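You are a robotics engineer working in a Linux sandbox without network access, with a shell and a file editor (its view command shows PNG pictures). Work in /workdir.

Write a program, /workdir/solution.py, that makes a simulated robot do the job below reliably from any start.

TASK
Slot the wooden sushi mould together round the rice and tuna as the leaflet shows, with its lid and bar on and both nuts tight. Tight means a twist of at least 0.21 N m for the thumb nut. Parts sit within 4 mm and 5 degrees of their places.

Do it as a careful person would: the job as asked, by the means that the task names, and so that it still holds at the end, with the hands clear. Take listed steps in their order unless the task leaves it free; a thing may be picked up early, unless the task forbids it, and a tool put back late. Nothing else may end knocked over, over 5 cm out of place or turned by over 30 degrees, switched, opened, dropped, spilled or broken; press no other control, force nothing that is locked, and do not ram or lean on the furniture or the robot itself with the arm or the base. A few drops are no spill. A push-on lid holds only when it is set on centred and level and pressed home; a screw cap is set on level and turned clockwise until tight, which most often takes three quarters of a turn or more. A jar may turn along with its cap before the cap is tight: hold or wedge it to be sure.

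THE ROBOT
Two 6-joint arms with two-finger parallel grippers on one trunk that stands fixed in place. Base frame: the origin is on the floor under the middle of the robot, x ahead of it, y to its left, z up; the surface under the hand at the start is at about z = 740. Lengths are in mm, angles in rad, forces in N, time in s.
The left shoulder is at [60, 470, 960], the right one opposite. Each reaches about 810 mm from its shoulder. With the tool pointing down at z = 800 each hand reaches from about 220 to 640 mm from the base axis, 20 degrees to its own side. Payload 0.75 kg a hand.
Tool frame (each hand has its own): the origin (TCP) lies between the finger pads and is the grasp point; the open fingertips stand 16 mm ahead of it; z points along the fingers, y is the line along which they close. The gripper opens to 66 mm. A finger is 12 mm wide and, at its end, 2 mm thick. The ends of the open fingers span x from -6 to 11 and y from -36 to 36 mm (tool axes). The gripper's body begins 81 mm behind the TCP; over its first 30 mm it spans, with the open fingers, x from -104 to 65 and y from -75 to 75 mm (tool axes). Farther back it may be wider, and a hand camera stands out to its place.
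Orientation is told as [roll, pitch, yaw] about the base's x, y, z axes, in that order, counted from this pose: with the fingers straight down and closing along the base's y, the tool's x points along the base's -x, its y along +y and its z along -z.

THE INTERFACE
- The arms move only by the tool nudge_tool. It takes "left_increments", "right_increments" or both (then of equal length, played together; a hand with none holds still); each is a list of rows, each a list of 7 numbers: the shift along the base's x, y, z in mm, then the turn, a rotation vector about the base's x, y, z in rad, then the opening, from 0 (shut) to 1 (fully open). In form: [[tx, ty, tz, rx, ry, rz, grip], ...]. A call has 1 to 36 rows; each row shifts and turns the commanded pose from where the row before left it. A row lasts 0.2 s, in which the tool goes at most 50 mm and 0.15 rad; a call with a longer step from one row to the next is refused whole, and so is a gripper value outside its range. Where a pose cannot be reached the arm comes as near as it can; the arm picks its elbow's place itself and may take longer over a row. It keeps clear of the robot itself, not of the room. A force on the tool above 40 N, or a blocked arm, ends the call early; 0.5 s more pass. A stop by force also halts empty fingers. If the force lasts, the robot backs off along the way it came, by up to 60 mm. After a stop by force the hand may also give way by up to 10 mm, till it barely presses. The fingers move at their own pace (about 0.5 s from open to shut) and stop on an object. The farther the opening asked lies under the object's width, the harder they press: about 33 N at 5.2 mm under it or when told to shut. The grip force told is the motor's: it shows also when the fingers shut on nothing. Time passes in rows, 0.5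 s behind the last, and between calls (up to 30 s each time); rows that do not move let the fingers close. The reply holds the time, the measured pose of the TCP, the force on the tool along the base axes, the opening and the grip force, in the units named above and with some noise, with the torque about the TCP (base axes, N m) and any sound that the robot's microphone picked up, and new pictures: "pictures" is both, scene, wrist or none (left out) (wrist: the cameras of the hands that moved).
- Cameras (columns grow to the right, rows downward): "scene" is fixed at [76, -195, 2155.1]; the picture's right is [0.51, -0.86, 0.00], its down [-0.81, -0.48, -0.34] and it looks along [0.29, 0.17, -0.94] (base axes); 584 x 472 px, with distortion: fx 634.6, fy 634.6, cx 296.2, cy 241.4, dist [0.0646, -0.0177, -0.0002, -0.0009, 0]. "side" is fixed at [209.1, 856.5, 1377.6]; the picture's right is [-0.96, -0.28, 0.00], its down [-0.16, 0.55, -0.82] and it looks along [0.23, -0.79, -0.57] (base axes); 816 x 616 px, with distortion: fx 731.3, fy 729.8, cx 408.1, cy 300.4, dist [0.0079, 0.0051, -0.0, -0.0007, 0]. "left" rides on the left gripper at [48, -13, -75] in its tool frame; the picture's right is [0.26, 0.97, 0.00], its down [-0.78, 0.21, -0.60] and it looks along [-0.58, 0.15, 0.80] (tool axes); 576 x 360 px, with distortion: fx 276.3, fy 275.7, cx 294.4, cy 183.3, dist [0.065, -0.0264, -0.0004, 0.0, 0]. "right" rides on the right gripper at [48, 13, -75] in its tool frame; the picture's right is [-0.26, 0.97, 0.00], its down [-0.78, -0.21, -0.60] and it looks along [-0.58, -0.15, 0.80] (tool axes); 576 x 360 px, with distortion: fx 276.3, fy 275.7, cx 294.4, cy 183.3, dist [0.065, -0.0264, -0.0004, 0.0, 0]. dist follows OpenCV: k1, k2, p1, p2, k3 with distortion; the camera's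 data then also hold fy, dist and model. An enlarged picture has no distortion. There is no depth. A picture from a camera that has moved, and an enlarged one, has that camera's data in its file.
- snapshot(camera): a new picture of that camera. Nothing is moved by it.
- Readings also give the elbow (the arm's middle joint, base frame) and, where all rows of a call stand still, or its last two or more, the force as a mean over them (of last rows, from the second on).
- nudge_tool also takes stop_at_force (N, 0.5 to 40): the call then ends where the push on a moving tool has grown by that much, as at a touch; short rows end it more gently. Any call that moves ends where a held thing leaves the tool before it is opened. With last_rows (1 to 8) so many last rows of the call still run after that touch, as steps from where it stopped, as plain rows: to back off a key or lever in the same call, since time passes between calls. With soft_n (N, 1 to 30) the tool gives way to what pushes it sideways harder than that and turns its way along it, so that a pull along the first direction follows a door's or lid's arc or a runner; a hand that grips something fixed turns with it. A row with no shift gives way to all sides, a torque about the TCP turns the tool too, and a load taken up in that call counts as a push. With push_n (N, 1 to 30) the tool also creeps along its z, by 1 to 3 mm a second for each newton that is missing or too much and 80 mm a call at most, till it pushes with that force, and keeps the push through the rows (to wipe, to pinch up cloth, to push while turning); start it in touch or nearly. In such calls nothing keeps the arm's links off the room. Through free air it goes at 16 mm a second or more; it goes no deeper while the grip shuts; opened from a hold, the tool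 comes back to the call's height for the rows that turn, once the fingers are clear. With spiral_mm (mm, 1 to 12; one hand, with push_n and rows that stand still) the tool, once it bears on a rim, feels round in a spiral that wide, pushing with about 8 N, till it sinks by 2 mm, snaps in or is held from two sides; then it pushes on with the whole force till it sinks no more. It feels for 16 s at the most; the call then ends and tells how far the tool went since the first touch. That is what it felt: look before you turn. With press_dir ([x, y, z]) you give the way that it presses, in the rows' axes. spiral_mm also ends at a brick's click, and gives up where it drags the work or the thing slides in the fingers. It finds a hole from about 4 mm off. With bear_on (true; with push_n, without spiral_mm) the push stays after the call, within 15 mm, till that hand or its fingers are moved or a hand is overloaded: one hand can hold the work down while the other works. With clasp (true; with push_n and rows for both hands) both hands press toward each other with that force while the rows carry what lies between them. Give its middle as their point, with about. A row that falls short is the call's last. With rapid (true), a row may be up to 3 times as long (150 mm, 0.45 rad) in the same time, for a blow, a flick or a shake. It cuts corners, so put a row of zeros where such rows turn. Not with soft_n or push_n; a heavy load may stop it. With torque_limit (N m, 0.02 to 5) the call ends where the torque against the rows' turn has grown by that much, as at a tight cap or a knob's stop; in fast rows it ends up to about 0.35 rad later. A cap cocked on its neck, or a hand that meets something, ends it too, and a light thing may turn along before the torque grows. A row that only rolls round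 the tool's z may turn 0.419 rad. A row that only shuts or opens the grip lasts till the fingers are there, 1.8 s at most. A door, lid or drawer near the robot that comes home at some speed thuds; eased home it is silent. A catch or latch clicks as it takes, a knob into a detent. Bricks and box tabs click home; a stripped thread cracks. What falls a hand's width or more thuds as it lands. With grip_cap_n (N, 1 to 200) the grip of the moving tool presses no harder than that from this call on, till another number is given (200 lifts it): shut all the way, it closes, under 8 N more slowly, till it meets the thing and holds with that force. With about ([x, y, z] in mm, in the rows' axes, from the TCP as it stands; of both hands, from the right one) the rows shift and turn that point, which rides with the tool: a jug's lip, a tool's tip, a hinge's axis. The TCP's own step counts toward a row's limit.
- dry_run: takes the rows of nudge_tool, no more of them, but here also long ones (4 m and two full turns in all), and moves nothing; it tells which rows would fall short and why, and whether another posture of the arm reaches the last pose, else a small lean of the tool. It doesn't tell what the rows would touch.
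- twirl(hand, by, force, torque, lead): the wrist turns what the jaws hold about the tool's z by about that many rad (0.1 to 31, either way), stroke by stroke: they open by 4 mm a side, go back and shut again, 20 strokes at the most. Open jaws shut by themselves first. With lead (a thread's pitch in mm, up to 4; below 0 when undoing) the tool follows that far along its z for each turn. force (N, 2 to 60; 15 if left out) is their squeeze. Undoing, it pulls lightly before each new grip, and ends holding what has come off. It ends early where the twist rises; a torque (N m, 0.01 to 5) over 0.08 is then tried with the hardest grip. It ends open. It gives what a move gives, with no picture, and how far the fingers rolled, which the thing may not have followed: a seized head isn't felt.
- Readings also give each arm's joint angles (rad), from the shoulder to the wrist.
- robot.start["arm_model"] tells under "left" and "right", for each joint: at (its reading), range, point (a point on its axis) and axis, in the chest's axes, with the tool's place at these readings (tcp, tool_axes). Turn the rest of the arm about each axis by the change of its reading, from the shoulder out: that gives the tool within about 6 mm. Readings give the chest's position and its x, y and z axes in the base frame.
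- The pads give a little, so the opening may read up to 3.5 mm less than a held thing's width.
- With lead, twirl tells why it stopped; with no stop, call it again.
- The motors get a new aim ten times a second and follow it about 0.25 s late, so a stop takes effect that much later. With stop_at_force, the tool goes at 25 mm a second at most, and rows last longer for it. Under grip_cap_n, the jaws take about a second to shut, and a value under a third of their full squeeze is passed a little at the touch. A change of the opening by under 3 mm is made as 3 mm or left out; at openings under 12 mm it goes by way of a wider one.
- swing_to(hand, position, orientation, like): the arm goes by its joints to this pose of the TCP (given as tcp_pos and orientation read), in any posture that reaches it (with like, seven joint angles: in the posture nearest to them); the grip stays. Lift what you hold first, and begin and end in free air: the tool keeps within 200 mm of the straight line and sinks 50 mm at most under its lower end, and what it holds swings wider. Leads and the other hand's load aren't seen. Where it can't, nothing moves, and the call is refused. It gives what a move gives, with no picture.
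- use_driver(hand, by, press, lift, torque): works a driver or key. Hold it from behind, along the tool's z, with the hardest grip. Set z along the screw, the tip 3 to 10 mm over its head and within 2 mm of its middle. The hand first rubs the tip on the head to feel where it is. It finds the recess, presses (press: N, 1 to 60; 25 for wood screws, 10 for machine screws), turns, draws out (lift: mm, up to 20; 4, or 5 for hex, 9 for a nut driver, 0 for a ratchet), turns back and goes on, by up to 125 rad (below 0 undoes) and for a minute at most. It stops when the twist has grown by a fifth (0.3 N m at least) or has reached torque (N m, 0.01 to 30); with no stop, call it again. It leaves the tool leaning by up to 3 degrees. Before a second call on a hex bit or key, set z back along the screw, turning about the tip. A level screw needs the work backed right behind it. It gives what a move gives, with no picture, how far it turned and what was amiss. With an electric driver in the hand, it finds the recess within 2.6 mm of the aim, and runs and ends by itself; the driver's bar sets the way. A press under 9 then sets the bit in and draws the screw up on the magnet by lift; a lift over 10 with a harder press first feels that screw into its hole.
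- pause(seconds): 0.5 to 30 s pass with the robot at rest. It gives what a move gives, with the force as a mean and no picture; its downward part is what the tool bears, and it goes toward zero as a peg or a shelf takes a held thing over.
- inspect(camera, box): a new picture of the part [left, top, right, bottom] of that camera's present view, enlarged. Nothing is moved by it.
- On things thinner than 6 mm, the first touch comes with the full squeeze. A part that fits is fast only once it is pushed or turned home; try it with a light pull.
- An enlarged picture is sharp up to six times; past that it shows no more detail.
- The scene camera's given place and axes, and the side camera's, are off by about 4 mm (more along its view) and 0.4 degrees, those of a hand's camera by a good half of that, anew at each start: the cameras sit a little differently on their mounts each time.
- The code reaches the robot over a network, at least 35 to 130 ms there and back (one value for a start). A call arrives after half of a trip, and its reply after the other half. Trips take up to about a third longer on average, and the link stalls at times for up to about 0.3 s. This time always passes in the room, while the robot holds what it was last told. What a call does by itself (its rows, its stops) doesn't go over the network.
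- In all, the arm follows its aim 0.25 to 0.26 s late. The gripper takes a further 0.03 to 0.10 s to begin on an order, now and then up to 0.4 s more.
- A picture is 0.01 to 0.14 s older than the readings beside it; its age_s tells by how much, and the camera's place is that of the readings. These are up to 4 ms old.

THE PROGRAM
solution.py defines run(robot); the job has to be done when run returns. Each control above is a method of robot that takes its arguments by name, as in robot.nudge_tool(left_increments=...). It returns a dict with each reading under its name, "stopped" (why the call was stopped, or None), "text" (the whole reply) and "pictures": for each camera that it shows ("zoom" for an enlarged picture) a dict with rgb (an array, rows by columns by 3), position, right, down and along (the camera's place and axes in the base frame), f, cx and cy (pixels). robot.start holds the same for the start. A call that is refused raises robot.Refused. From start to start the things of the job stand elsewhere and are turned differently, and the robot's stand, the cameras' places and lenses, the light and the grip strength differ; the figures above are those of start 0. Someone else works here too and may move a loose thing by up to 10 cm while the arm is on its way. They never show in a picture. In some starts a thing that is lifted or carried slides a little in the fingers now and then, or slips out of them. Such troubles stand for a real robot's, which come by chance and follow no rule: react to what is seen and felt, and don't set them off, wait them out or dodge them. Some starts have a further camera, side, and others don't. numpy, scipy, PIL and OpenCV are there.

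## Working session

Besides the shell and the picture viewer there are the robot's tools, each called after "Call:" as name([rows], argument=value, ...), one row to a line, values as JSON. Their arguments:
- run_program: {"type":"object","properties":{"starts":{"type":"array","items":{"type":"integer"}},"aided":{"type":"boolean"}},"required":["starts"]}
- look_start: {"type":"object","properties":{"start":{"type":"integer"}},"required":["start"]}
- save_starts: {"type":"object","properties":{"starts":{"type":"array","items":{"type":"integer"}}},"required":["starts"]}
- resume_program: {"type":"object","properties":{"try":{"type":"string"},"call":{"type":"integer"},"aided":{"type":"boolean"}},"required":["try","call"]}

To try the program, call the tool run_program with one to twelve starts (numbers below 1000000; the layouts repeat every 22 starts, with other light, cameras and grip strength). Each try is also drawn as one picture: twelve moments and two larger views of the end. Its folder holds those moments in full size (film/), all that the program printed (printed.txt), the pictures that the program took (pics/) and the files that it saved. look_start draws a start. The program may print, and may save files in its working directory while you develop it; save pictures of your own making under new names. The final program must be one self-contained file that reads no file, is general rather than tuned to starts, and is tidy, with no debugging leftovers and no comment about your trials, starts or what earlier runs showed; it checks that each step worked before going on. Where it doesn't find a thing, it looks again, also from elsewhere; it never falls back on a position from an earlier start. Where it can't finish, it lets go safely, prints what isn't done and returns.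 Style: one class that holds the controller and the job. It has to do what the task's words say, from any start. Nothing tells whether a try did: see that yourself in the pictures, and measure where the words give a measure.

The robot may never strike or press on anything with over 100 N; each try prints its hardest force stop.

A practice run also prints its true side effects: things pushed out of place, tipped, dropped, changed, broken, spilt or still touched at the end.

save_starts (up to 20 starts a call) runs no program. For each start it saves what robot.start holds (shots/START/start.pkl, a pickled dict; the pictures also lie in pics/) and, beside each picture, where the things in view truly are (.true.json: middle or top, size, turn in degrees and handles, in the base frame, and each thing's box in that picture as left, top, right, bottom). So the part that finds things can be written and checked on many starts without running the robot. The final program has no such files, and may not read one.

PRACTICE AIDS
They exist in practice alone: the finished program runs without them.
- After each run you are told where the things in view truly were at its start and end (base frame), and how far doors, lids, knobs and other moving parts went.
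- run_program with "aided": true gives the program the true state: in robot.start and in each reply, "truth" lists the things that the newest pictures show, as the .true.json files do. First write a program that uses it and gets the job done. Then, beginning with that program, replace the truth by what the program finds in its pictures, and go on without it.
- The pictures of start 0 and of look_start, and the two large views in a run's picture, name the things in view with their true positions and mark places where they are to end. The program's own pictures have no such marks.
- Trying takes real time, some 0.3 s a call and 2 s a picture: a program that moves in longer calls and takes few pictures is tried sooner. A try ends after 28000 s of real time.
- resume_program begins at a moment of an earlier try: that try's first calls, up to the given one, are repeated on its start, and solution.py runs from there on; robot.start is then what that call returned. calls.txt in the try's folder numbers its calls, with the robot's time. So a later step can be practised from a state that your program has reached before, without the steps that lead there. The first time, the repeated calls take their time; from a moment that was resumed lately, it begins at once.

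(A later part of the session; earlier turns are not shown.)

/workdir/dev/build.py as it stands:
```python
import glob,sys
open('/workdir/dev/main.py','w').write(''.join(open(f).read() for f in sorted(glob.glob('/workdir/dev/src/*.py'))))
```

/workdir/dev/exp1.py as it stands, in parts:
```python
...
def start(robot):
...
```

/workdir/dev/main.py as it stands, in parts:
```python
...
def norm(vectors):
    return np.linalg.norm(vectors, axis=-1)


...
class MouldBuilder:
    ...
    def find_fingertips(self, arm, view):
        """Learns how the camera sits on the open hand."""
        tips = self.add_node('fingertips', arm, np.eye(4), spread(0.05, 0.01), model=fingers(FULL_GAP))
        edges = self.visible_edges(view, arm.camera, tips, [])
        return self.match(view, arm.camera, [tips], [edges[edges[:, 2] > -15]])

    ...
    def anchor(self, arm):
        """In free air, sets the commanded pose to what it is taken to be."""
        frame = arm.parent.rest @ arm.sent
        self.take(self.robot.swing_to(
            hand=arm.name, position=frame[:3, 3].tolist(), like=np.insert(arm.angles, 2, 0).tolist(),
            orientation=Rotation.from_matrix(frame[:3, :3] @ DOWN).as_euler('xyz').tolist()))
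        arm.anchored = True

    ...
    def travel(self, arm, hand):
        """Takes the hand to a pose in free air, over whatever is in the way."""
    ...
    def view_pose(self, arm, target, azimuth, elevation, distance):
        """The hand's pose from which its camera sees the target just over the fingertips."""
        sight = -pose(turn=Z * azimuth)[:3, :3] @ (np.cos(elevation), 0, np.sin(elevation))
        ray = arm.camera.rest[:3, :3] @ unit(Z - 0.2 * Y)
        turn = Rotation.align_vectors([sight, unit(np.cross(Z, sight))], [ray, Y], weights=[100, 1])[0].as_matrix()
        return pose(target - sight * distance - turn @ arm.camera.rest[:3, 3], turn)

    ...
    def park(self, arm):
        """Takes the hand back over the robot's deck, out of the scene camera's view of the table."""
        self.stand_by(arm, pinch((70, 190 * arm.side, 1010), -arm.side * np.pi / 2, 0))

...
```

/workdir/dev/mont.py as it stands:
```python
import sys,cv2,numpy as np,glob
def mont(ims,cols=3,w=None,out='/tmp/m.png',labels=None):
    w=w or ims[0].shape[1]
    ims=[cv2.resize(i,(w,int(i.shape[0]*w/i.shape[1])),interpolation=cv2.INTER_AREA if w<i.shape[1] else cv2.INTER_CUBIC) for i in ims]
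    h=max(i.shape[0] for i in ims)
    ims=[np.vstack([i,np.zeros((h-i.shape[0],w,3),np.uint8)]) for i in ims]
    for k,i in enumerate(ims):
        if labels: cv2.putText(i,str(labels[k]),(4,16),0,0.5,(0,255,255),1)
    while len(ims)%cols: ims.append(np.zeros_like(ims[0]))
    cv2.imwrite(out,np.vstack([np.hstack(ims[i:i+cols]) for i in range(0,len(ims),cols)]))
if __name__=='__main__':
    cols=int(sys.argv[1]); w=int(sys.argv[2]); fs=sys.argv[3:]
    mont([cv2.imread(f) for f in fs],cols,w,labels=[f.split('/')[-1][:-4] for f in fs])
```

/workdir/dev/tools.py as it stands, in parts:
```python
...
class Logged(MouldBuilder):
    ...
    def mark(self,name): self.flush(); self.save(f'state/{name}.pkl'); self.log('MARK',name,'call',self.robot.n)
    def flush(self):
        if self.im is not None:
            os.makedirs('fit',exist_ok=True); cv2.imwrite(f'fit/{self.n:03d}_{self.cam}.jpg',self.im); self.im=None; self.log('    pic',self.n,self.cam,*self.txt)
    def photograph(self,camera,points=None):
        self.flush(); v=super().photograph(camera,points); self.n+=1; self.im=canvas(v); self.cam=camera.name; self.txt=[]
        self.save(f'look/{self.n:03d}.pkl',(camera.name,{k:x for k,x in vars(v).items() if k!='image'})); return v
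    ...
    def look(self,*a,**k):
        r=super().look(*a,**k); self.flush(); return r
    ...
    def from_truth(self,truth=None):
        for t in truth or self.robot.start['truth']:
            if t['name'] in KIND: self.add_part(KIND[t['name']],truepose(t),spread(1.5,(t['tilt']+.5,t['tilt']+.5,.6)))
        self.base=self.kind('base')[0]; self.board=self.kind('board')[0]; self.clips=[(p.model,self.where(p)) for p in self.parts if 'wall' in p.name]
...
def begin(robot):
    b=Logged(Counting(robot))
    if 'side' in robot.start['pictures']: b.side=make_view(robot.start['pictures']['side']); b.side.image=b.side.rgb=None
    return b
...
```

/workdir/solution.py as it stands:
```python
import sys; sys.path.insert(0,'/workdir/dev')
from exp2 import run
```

View /tmp/m.png

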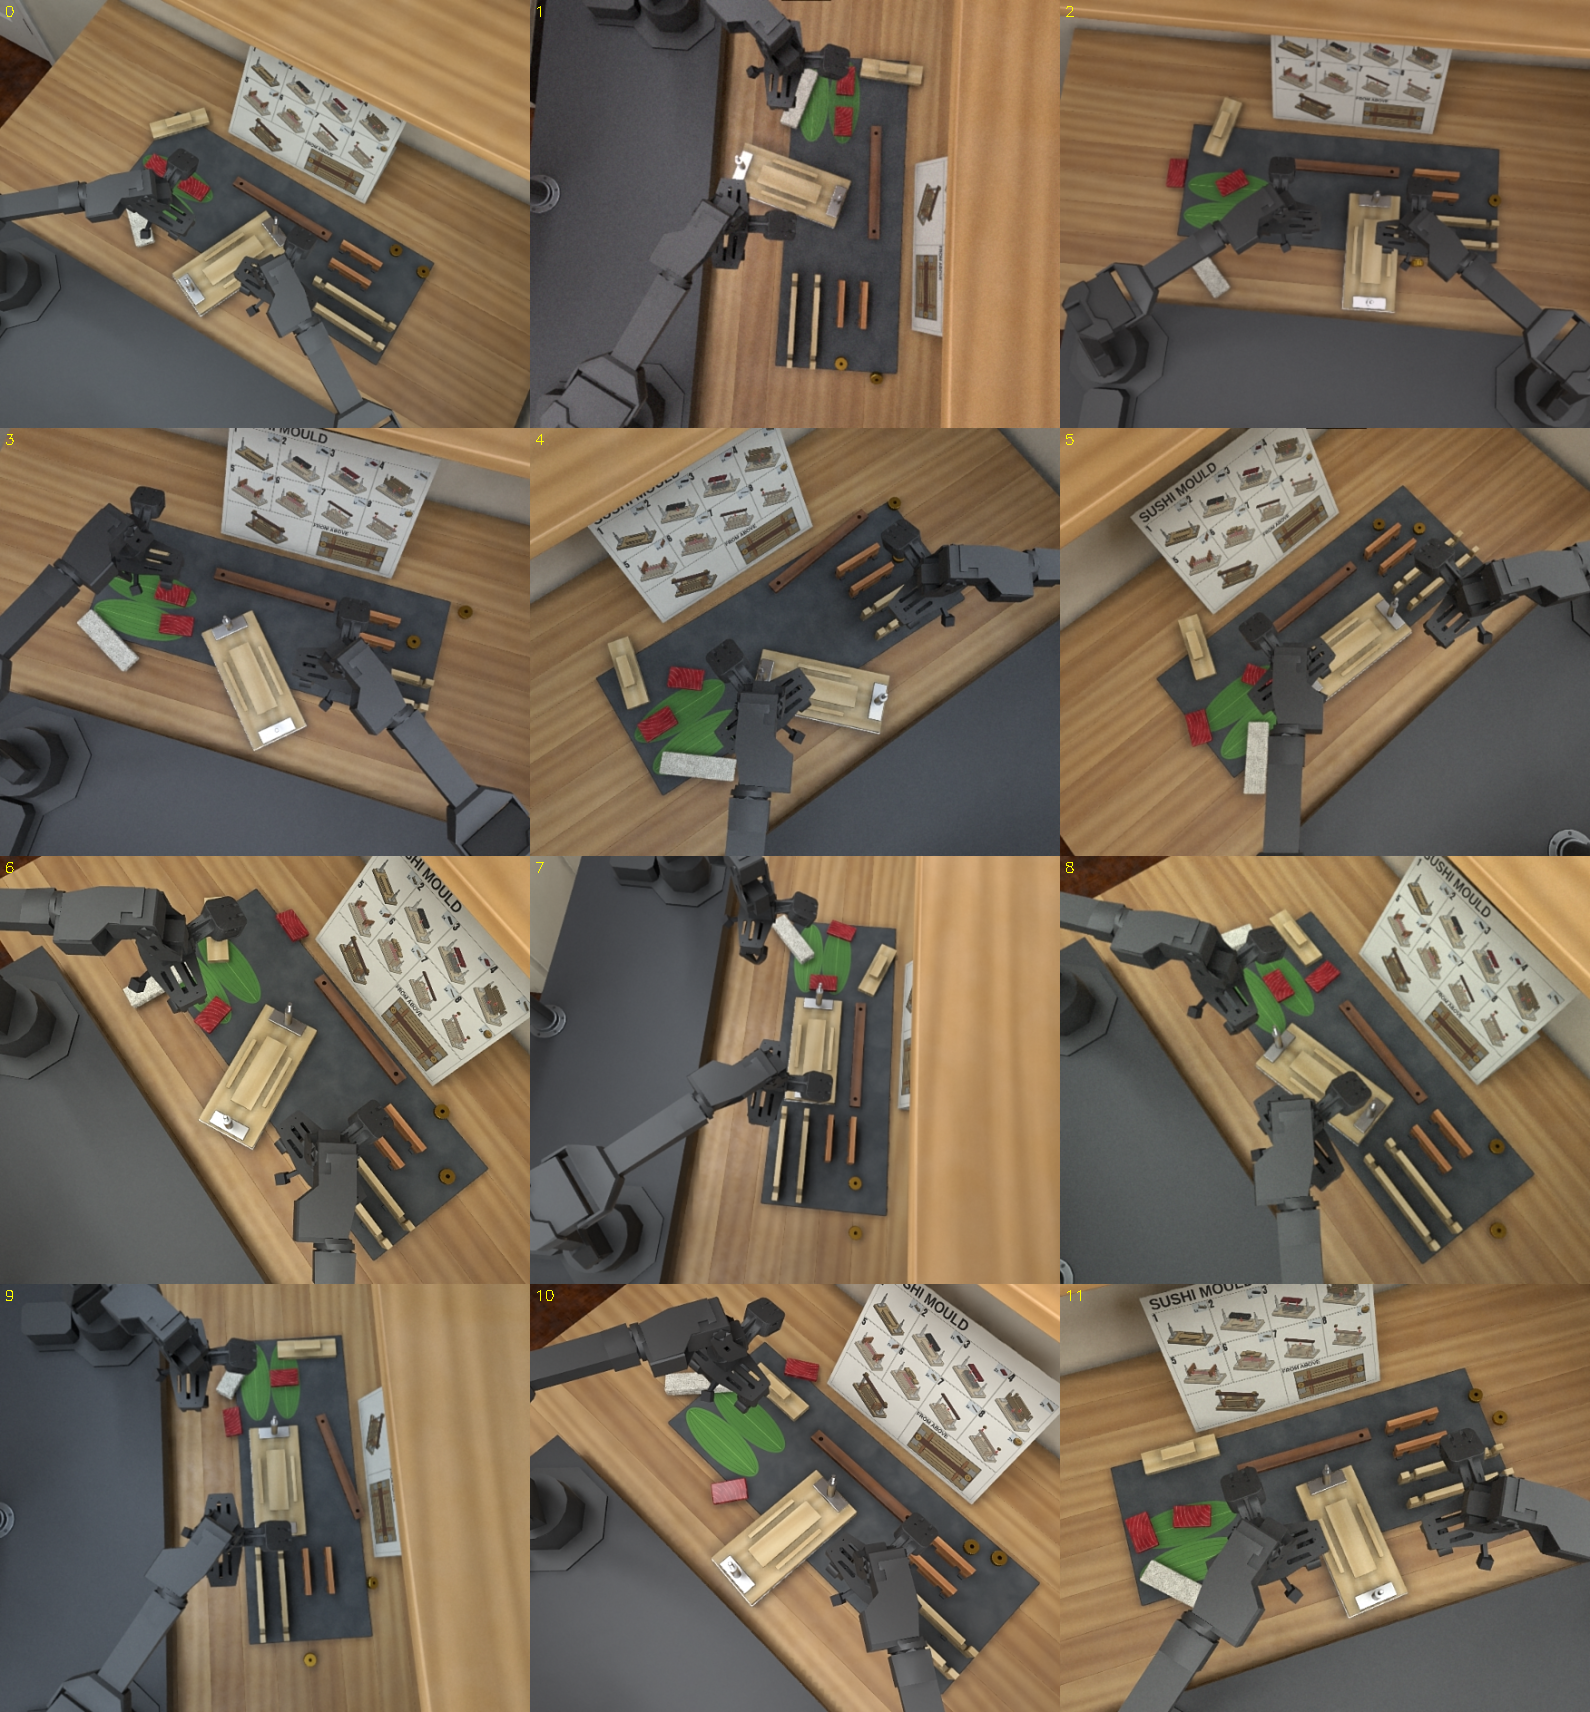

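```bash
cd /workdir; cat > dev/exp4.py <<'E'
from tools import *
def run(robot):
    b=begin(robot); b.quiet=True
    try:
        for arm in b.arms: b.anchor(arm)
        for arm in b.arms: b.park(arm)
        b.photograph(b.scene); T=list(b.robot.truth)
        for t in robot.start['truth']:
            if not any(o['name']==t['name'] and norm(np.array(o['centre'])-t['centre'])<5 for o in T): T.append(t)
        pickle.dump((T,b.robot.truth),open('truth.pkl','wb'))
        for y0,y1 in ((-600,600),(-600,-130),(-235,235),(130,600)):
            b.photograph(b.scene,np.array([[x,y,760] for x in (190,740) for y in (y0,y1)]))
        b.from_truth(T); b.look(b.scene,[b.board])
        for arm in b.arms:
            b.find_fingertips(arm,b.photograph(arm.camera)); b.flush()
            for az,t in ((2.2,[450,0,760]),(2.9,[520,arm.side*300,760]),(1.0,[380,arm.side*280,760])):
                b.travel(arm,b.view_pose(arm,np.array(t),arm.side*az,1.0,360)); b.look(arm.camera)
            b.park(arm)
        b.mark('end')
    except Exception: print(traceback.format_exc()[-300:])
E
printf "import sys; sys.path.insert(0,'/workdir/dev')\nfrom exp4 import run\n" > solution.py; python dev/build.py
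```

```text
(no output)
```

Call:
run_program(starts=[0,1,2,3,4,5,6,7,8,9,10], aided=true)

```text
start 0: the program ran to its end; ended at 46 s after 26 calls; force stops 0; side effects: none; picture: runs/025_start0/film.png
truly, at the start (base frame, mm): mould base middle [374.0, 71.0, 815.0], turned 156.0 degrees; rice bar middle [353.0, 347.0, 760.0], turned 48.0 degrees; tuna slice middle [500.0, 376.0, 754.0], turned -93.0 degrees; tuna slice middle [494.0, 268.0, 754.0], turned -93.0 degrees; long wall middle [369.0, -232.0, 774.0], turned -93.0 degrees; long wall middle [424.0, -235.0, 774.0], turned -93.0 degrees; end wall middle [486.0, -193.0, 774.0], turned -93.0 degrees; end wall middle [541.0, -195.0, 774.0], turned -93.0 degrees; mould lid middle [634.0, 404.0, 765.0], turned -41.0 degrees; clamp bar middle [558.0, 39.0, 756.0], turned -93.0 degrees; thumb nut middle [604.0, -266.0, 757.0], turned -157.0 degrees; thumb nut middle [588.0, -348.0, 757.0], turned -64.0 degrees; black cutting board middle [498.0, 42.0, 748.0], turned -93.0 degrees
truly, at the end (base frame, mm): mould base middle [374.0, 71.0, 815.0], turned 156.0 degrees; rice bar middle [353.0, 347.0, 760.0], turned 48.0 degrees; tuna slice middle [500.0, 376.0, 754.0], turned -93.0 degrees; tuna slice middle [494.0, 268.0, 754.0], turned -93.0 degrees; long wall middle [369.0, -232.0, 774.0], turned -93.0 degrees; long wall middle [424.0, -235.0, 774.0], turned -93.0 degrees; end wall middle [486.0, -193.0, 774.0], turned -93.0 degrees; end wall middle [541.0, -195.0, 774.0], turned -93.0 degrees; mould lid middle [634.0, 404.0, 765.0], turned -41.0 degrees; clamp bar middle [558.0, 39.0, 756.0], turned -93.0 degrees; thumb nut middle [604.0, -266.0, 757.0], turned -157.0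 degrees; thumb nut middle [588.0, -348.0, 757.0], turned -64.0 degrees

start 1: the program ran to its end; ended at 46 s after 26 calls; force stops 0; side effects: none; picture: runs/025_start1/film.png
truly, at the start (base frame, mm): mould base middle [364.0, 71.0, 815.0], turned 163.0 degrees; rice bar middle [375.0, 299.0, 761.0], turned -108.0 degrees; tuna slice middle [492.0, 354.0, 754.0], turned -90.0 degrees; tuna slice middle [492.0, 246.0, 754.0], turned -90.0 degrees; long wall middle [392.0, -260.0, 774.0], turned -90.0 degrees; long wall middle [447.0, -260.0, 774.0], turned -90.0 degrees; end wall middle [507.0, -215.0, 774.0], turned -90.0 degrees; end wall middle [562.0, -215.0, 774.0], turned -90.0 degrees; mould lid middle [609.0, 384.0, 765.0], turned -5.0 degrees; clamp bar middle [580.0, 92.0, 756.0], turned 91.0 degrees; thumb nut middle [517.0, -361.0, 757.0], turned 88.0 degrees; thumb nut middle [605.0, -390.0, 753.0], turned 39.0 degrees; black cutting board middle [507.0, 20.0, 748.0], turned -90.0 degrees
truly, at the end (base frame, mm): mould base middle [364.0, 71.0, 815.0], turned 163.0 degrees; rice bar middle [375.0, 299.0, 761.0], turned -108.0 degrees; tuna slice middle [492.0, 354.0, 754.0], turned -90.0 degrees; tuna slice middle [492.0, 246.0, 754.0], turned -90.0 degrees; long wall middle [392.0, -260.0, 774.0], turned -90.0 degrees; long wall middle [447.0, -260.0, 774.0], turned -90.0 degrees; end wall middle [507.0, -215.0, 774.0], turned -90.0 degrees; end wall middle [562.0, -215.0, 774.0], turned -90.0 degrees; mould lid middle [609.0, 384.0, 765.0], turned -5.0 degrees; clamp bar middle [580.0, 92.0, 756.0], turned 91.0 degrees; thumb nut middle [517.0, -361.0, 757.0], turned 88.0 degrees; thumb nut middle [605.0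, -390.0, 753.0], turned 39.0 degrees

start 2: the program ran to its end; ended at 46 s after 26 calls; force stops 0; side effects: none; picture: runs/025_start2/film.png
truly, at the start (base frame, mm): mould base middle [348.0, -79.0, 815.0], turned 1.0 degrees; rice bar middle [276.0, 329.0, 752.0], turned -138.0 degrees; tuna slice middle [513.0, 435.0, 749.0], turned 0.0 degrees; tuna slice middle [499.0, 289.0, 754.0], turned -56.0 degrees; long wall middle [387.0, -269.0, 774.0], turned -90.0 degrees; long wall middle [442.0, -269.0, 774.0], turned -90.0 degrees; end wall middle [502.0, -224.0, 774.0], turned -90.0 degrees; end wall middle [557.0, -224.0, 774.0], turned -90.0 degrees; mould lid middle [646.0, 331.0, 765.0], turned -14.0 degrees; clamp bar middle [562.0, 11.0, 756.0], turned -90.0 degrees; thumb nut middle [334.0, -193.0, 754.0], turned -83.0 degrees; thumb nut middle [509.0, -377.0, 757.0], turned 58.0 degrees; black cutting board middle [502.0, 11.0, 748.0], turned -90.0 degrees
truly, at the end (base frame, mm): mould base middle [348.0, -79.0, 815.0], turned 1.0 degrees; rice bar middle [276.0, 329.0, 752.0], turned -138.0 degrees; tuna slice middle [513.0, 435.0, 749.0], turned 0.0 degrees; tuna slice middle [499.0, 289.0, 754.0], turned -56.0 degrees; long wall middle [387.0, -269.0, 774.0], turned -90.0 degrees; long wall middle [442.0, -269.0, 774.0], turned -90.0 degrees; end wall middle [502.0, -224.0, 774.0], turned -90.0 degrees; end wall middle [557.0, -224.0, 774.0], turned -90.0 degrees; mould lid middle [646.0, 331.0, 765.0], turned -14.0 degrees; clamp bar middle [562.0, 11.0, 756.0], turned -90.0 degrees; thumb nut middle [334.0, -193.0, 754.0], turned -83.0 degrees; thumb nut middle [509.0, -377.0, 757.0], turned 58.0 degrees

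start 3: the program ran to its end; ended at 46 s after 26 calls; force stops 0; side effects: none; picture: runs/025_start3/film.png
truly, at the start (base frame, mm): mould base middle [349.0, 108.0, 814.0], turned -139.0 degrees; rice bar middle [344.0, 448.0, 759.0], turned 60.0 degrees; tuna slice middle [423.0, 313.0, 754.0], turned 99.0 degrees; tuna slice middle [492.0, 346.0, 754.0], turned -90.0 degrees; long wall middle [392.0, -160.0, 774.0], turned -90.0 degrees; long wall middle [447.0, -160.0, 774.0], turned -90.0 degrees; end wall middle [507.0, -115.0, 774.0], turned -90.0 degrees; end wall middle [562.0, -115.0, 774.0], turned -90.0 degrees; mould lid middle [590.0, 466.0, 765.0], turned -108.0 degrees; clamp bar middle [567.0, 120.0, 756.0], turned -90.0 degrees; thumb nut middle [535.0, -216.0, 757.0], turned 58.0 degrees; thumb nut middle [640.0, -315.0, 748.0], turned 12.0 degrees; black cutting board middle [507.0, 120.0, 748.0], turned -90.0 degrees
truly, at the end (base frame, mm): mould base middle [349.0, 108.0, 814.0], turned -139.0 degrees; rice bar middle [344.0, 448.0, 759.0], turned 60.0 degrees; tuna slice middle [423.0, 313.0, 754.0], turned 99.0 degrees; tuna slice middle [492.0, 346.0, 754.0], turned -90.0 degrees; long wall middle [392.0, -160.0, 774.0], turned -90.0 degrees; long wall middle [447.0, -160.0, 774.0], turned -90.0 degrees; end wall middle [507.0, -115.0, 774.0], turned -90.0 degrees; end wall middle [562.0, -115.0, 774.0], turned -90.0 degrees; mould lid middle [590.0, 466.0, 765.0], turned -108.0 degrees; clamp bar middle [567.0, 120.0, 756.0], turned -90.0 degrees; thumb nut middle [535.0, -216.0, 757.0], turned 58.0 degrees; thumb nut middle [640.0, -315.0, 748.0], turned 12.0 degrees

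start 4: the program ran to its end; ended at 48 s after 26 calls; force stops 0; side effects: none; picture: runs/025_start4/film.png
truly, at the start (base frame, mm): mould base middle [350.0, 119.0, 815.0], turned -137.0 degrees; rice bar middle [368.0, 423.0, 761.0], turned 48.0 degrees; tuna slice middle [494.0, 447.0, 754.0], turned -92.0 degrees; tuna slice middle [543.0, 345.0, 754.0], turned -131.0 degrees; long wall middle [371.0, -163.0, 774.0], turned -92.0 degrees; long wall middle [426.0, -165.0, 774.0], turned -92.0 degrees; end wall middle [487.0, -122.0, 774.0], turned -92.0 degrees; end wall middle [542.0, -124.0, 774.0], turned -92.0 degrees; mould lid middle [626.0, 440.0, 765.0], turned -14.0 degrees; clamp bar middle [620.0, -73.0, 756.0], turned -84.0 degrees; thumb nut middle [613.0, -289.0, 757.0], turned -6.0 degrees; thumb nut middle [501.0, -216.0, 757.0], turned -129.0 degrees; black cutting board middle [496.0, 113.0, 748.0], turned -92.0 degrees
truly, at the end (base frame, mm): mould base middle [350.0, 119.0, 815.0], turned -137.0 degrees; rice bar middle [368.0, 423.0, 761.0], turned 48.0 degrees; tuna slice middle [494.0, 447.0, 754.0], turned -92.0 degrees; tuna slice middle [543.0, 345.0, 754.0], turned -131.0 degrees; long wall middle [371.0, -163.0, 774.0], turned -92.0 degrees; long wall middle [426.0, -165.0, 774.0], turned -92.0 degrees; end wall middle [487.0, -122.0, 774.0], turned -92.0 degrees; end wall middle [542.0, -124.0, 774.0], turned -92.0 degrees; mould lid middle [626.0, 440.0, 765.0], turned -14.0 degrees; clamp bar middle [620.0, -73.0, 756.0], turned -84.0 degrees; thumb nut middle [613.0, -289.0, 757.0], turned -6.0 degrees; thumb nut middle [501.0, -216.0, 757.0], turned -129.0 degrees

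start 5: the program ran to its end; ended at 47 s after 26 calls; force stops 0; side effects: none; picture: runs/025_start5/film.png
truly, at the start (base frame, mm): mould base middle [398.0, 27.0, 815.0], turned -93.0 degrees; rice bar middle [348.0, 354.0, 761.0], turned 137.0 degrees; tuna slice middle [488.0, 412.0, 754.0], turned -24.0 degrees; tuna slice middle [486.0, 235.0, 754.0], turned 29.0 degrees; long wall middle [372.0, -257.0, 774.0], turned -91.0 degrees; long wall middle [427.0, -258.0, 774.0], turned -91.0 degrees; end wall middle [488.0, -214.0, 774.0], turned -91.0 degrees; end wall middle [543.0, -215.0, 774.0], turned -91.0 degrees; mould lid middle [643.0, 298.0, 765.0], turned -21.0 degrees; clamp bar middle [552.0, 20.0, 756.0], turned -91.0 degrees; thumb nut middle [588.0, -249.0, 757.0], turned 87.0 degrees; thumb nut middle [511.0, -318.0, 757.0], turned 163.0 degrees; black cutting board middle [492.0, 21.0, 748.0], turned -91.0 degrees
truly, at the end (base frame, mm): mould base middle [398.0, 27.0, 815.0], turned -93.0 degrees; rice bar middle [348.0, 354.0, 761.0], turned 137.0 degrees; tuna slice middle [488.0, 412.0, 754.0], turned -24.0 degrees; tuna slice middle [486.0, 235.0, 754.0], turned 29.0 degrees; long wall middle [372.0, -257.0, 774.0], turned -91.0 degrees; long wall middle [427.0, -258.0, 774.0], turned -91.0 degrees; end wall middle [488.0, -214.0, 774.0], turned -91.0 degrees; end wall middle [543.0, -215.0, 774.0], turned -91.0 degrees; mould lid middle [643.0, 298.0, 765.0], turned -21.0 degrees; clamp bar middle [552.0, 20.0, 756.0], turned -91.0 degrees; thumb nut middle [588.0, -249.0, 757.0], turned 87.0 degrees; thumb nut middle [511.0, -318.0, 757.0], turned 163.0 degrees

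start 6: the program ran to its end; ended at 50 s after 26 calls; force stops 0; side effects: none; picture: runs/025_start6/film.png
truly, at the start (base frame, mm): mould base middle [396.0, 139.0, 815.0], turned -154.0 degrees; rice bar middle [336.0, 437.0, 760.0], turned -6.0 degrees; tuna slice middle [659.0, 385.0, 752.0], turned -94.0 degrees; tuna slice middle [390.0, 308.0, 754.0], turned 16.0 degrees; long wall middle [398.0, -173.0, 774.0], turned -89.0 degrees; long wall middle [453.0, -172.0, 774.0], turned -89.0 degrees; end wall middle [512.0, -125.0, 774.0], turned -89.0 degrees; end wall middle [567.0, -124.0, 774.0], turned -89.0 degrees; mould lid middle [511.0, 473.0, 765.0], turned -121.0 degrees; clamp bar middle [631.0, 100.0, 756.0], turned 90.0 degrees; thumb nut middle [583.0, -249.0, 757.0], turned -109.0 degrees; thumb nut middle [658.0, -142.0, 757.0], turned 1.0 degrees; black cutting board middle [507.0, 109.0, 748.0], turned -89.0 degrees
truly, at the end (base frame, mm): mould base middle [396.0, 139.0, 815.0], turned -154.0 degrees; rice bar middle [336.0, 437.0, 760.0], turned -6.0 degrees; tuna slice middle [659.0, 385.0, 752.0], turned -94.0 degrees; tuna slice middle [390.0, 308.0, 754.0], turned 16.0 degrees; long wall middle [398.0, -173.0, 774.0], turned -89.0 degrees; long wall middle [453.0, -172.0, 774.0], turned -89.0 degrees; end wall middle [512.0, -125.0, 774.0], turned -89.0 degrees; end wall middle [567.0, -124.0, 774.0], turned -89.0 degrees; mould lid middle [511.0, 473.0, 765.0], turned -121.0 degrees; clamp bar middle [631.0, 100.0, 756.0], turned 90.0 degrees; thumb nut middle [583.0, -249.0, 757.0], turned -109.0 degrees; thumb nut middle [658.0, -142.0, 757.0], turned 1.0 degrees

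start 7: the program ran to its end; ended at 47 s after 26 calls; force stops 0; side effects: none; picture: runs/025_start7/film.png
truly, at the start (base frame, mm): mould base middle [452.0, 20.0, 815.0], turned -90.0 degrees; rice bar middle [362.0, 347.0, 761.0], turned -50.0 degrees; tuna slice middle [499.0, 392.0, 754.0], turned 162.0 degrees; tuna slice middle [460.0, 220.0, 754.0], turned 1.0 degrees; long wall middle [392.0, -260.0, 774.0], turned -90.0 degrees; long wall middle [447.0, -260.0, 774.0], turned -90.0 degrees; end wall middle [507.0, -215.0, 774.0], turned -90.0 degrees; end wall middle [562.0, -215.0, 774.0], turned -90.0 degrees; mould lid middle [608.0, 273.0, 765.0], turned -112.0 degrees; clamp bar middle [567.0, 20.0, 756.0], turned -90.0 degrees; thumb nut middle [578.0, -313.0, 757.0], turned -77.0 degrees; thumb nut middle [585.0, -423.0, 748.0], turned 110.0 degrees; black cutting board middle [507.0, 20.0, 748.0], turned -90.0 degrees
truly, at the end (base frame, mm): mould base middle [452.0, 20.0, 815.0], turned -90.0 degrees; rice bar middle [362.0, 347.0, 761.0], turned -50.0 degrees; tuna slice middle [499.0, 392.0, 754.0], turned 162.0 degrees; tuna slice middle [460.0, 220.0, 754.0], turned 1.0 degrees; long wall middle [392.0, -260.0, 774.0], turned -90.0 degrees; long wall middle [447.0, -260.0, 774.0], turned -90.0 degrees; end wall middle [507.0, -215.0, 774.0], turned -90.0 degrees; end wall middle [562.0, -215.0, 774.0], turned -90.0 degrees; mould lid middle [608.0, 273.0, 765.0], turned -112.0 degrees; clamp bar middle [567.0, 20.0, 756.0], turned -90.0 degrees; thumb nut middle [578.0, -313.0, 757.0], turned -77.0 degrees; thumb nut middle [585.0, -423.0, 748.0], turned 110.0 degrees

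start 8: the program ran to its end; ended at 47 s after 26 calls; force stops 0; side effects: none; picture: runs/025_start8/film.png
truly, at the start (base frame, mm): mould base middle [419.0, 37.0, 815.0], turned 105.0 degrees; rice bar middle [432.0, 462.0, 752.0], turned 169.0 degrees; tuna slice middle [570.0, 251.0, 754.0], turned 7.0 degrees; tuna slice middle [473.0, 293.0, 754.0], turned 86.0 degrees; long wall middle [392.0, -260.0, 774.0], turned -90.0 degrees; long wall middle [447.0, -260.0, 774.0], turned -90.0 degrees; end wall middle [507.0, -215.0, 774.0], turned -90.0 degrees; end wall middle [562.0, -215.0, 774.0], turned -90.0 degrees; mould lid middle [579.0, 374.0, 765.0], turned 89.0 degrees; clamp bar middle [567.0, 20.0, 756.0], turned -90.0 degrees; thumb nut middle [627.0, -291.0, 757.0], turned -18.0 degrees; thumb nut middle [519.0, -418.0, 748.0], turned -67.0 degrees; black cutting board middle [507.0, 20.0, 748.0], turned -90.0 degrees
truly, at the end (base frame, mm): mould base middle [419.0, 37.0, 815.0], turned 105.0 degrees; rice bar middle [432.0, 462.0, 752.0], turned 169.0 degrees; tuna slice middle [570.0, 251.0, 754.0], turned 7.0 degrees; tuna slice middle [473.0, 293.0, 754.0], turned 86.0 degrees; long wall middle [392.0, -260.0, 774.0], turned -90.0 degrees; long wall middle [447.0, -260.0, 774.0], turned -90.0 degrees; end wall middle [507.0, -215.0, 774.0], turned -90.0 degrees; end wall middle [562.0, -215.0, 774.0], turned -90.0 degrees; mould lid middle [579.0, 374.0, 765.0], turned 89.0 degrees; clamp bar middle [567.0, 20.0, 756.0], turned -90.0 degrees; thumb nut middle [627.0, -291.0, 757.0], turned -18.0 degrees; thumb nut middle [519.0, -418.0, 748.0], turned -67.0 degrees

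start 9: the program ran to its end; ended at 48 s after 26 calls; force stops 0; side effects: none; picture: runs/025_start9/film.png
truly, at the start (base frame, mm): mould base middle [452.0, 70.0, 815.0], turned -90.0 degrees; rice bar middle [366.0, 379.0, 761.0], turned 59.0 degrees; tuna slice middle [490.0, 353.0, 754.0], turned 1.0 degrees; tuna slice middle [345.0, 240.0, 752.0], turned -86.0 degrees; long wall middle [392.0, -210.0, 774.0], turned -90.0 degrees; long wall middle [447.0, -210.0, 774.0], turned -90.0 degrees; end wall middle [507.0, -165.0, 774.0], turned -90.0 degrees; end wall middle [562.0, -165.0, 774.0], turned -90.0 degrees; mould lid middle [556.0, 430.0, 765.0], turned 179.0 degrees; clamp bar middle [616.0, 100.0, 756.0], turned 106.0 degrees; thumb nut middle [501.0, -373.0, 748.0], turned -113.0 degrees; thumb nut middle [668.0, -202.0, 753.0], turned 56.0 degrees; black cutting board middle [507.0, 70.0, 748.0], turned -90.0 degrees
truly, at the end (base frame, mm): mould base middle [452.0, 70.0, 815.0], turned -90.0 degrees; rice bar middle [366.0, 379.0, 761.0], turned 59.0 degrees; tuna slice middle [490.0, 353.0, 754.0], turned 1.0 degrees; tuna slice middle [345.0, 240.0, 752.0], turned -86.0 degrees; long wall middle [392.0, -210.0, 774.0], turned -90.0 degrees; long wall middle [447.0, -210.0, 774.0], turned -90.0 degrees; end wall middle [507.0, -165.0, 774.0], turned -90.0 degrees; end wall middle [562.0, -165.0, 774.0], turned -90.0 degrees; mould lid middle [556.0, 430.0, 765.0], turned 179.0 degrees; clamp bar middle [616.0, 100.0, 756.0], turned 106.0 degrees; thumb nut middle [501.0, -373.0, 748.0], turned -113.0 degrees; thumb nut middle [668.0, -202.0, 753.0], turned 56.0 degrees

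start 10: the program ran to its end; ended at 46 s after 26 calls; force stops 0; side effects: none; picture: runs/025_start10/film.png
truly, at the start (base frame, mm): mould base middle [359.0, 142.0, 815.0], turned -4.0 degrees; rice bar middle [478.0, 531.0, 759.0], turned -44.0 degrees; tuna slice middle [665.0, 392.0, 754.0], turned -55.0 degrees; tuna slice middle [346.0, 296.0, 753.0], turned -38.0 degrees; long wall middle [384.0, -164.0, 774.0], turned -91.0 degrees; long wall middle [439.0, -165.0, 774.0], turned -91.0 degrees; end wall middle [500.0, -122.0, 774.0], turned -91.0 degrees; end wall middle [555.0, -123.0, 774.0], turned -91.0 degrees; mould lid middle [585.0, 392.0, 765.0], turned -91.0 degrees; clamp bar middle [565.0, 112.0, 756.0], turned -91.0 degrees; thumb nut middle [605.0, -146.0, 757.0], turned 27.0 degrees; thumb nut middle [625.0, -199.0, 757.0], turned -157.0 degrees; black cutting board middle [505.0, 113.0, 748.0], turned -91.0 degrees; sushi mould leaflet middle [780.0, 120.0, 873.0], turned -90.0 degrees
truly, at the end (base frame, mm): mould base middle [359.0, 142.0, 815.0], turned -4.0 degrees; rice bar middle [478.0, 531.0, 759.0], turned -44.0 degrees; tuna slice middle [665.0, 392.0, 754.0], turned -55.0 degrees; tuna slice middle [346.0, 296.0, 753.0], turned -38.0 degrees; long wall middle [384.0, -164.0, 774.0], turned -91.0 degrees; long wall middle [439.0, -165.0, 774.0], turned -91.0 degrees; end wall middle [500.0, -122.0, 774.0], turned -91.0 degrees; end wall middle [555.0, -123.0, 774.0], turned -91.0 degrees; mould lid middle [585.0, 392.0, 765.0], turned -91.0 degrees; clamp bar middle [565.0, 112.0, 756.0], turned -91.0 degrees; thumb nut middle [605.0, -146.0, 757.0], turned 27.0 degrees; thumb nut middle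 [625.0, -199.0, 757.0], turned -157.0 degrees
```

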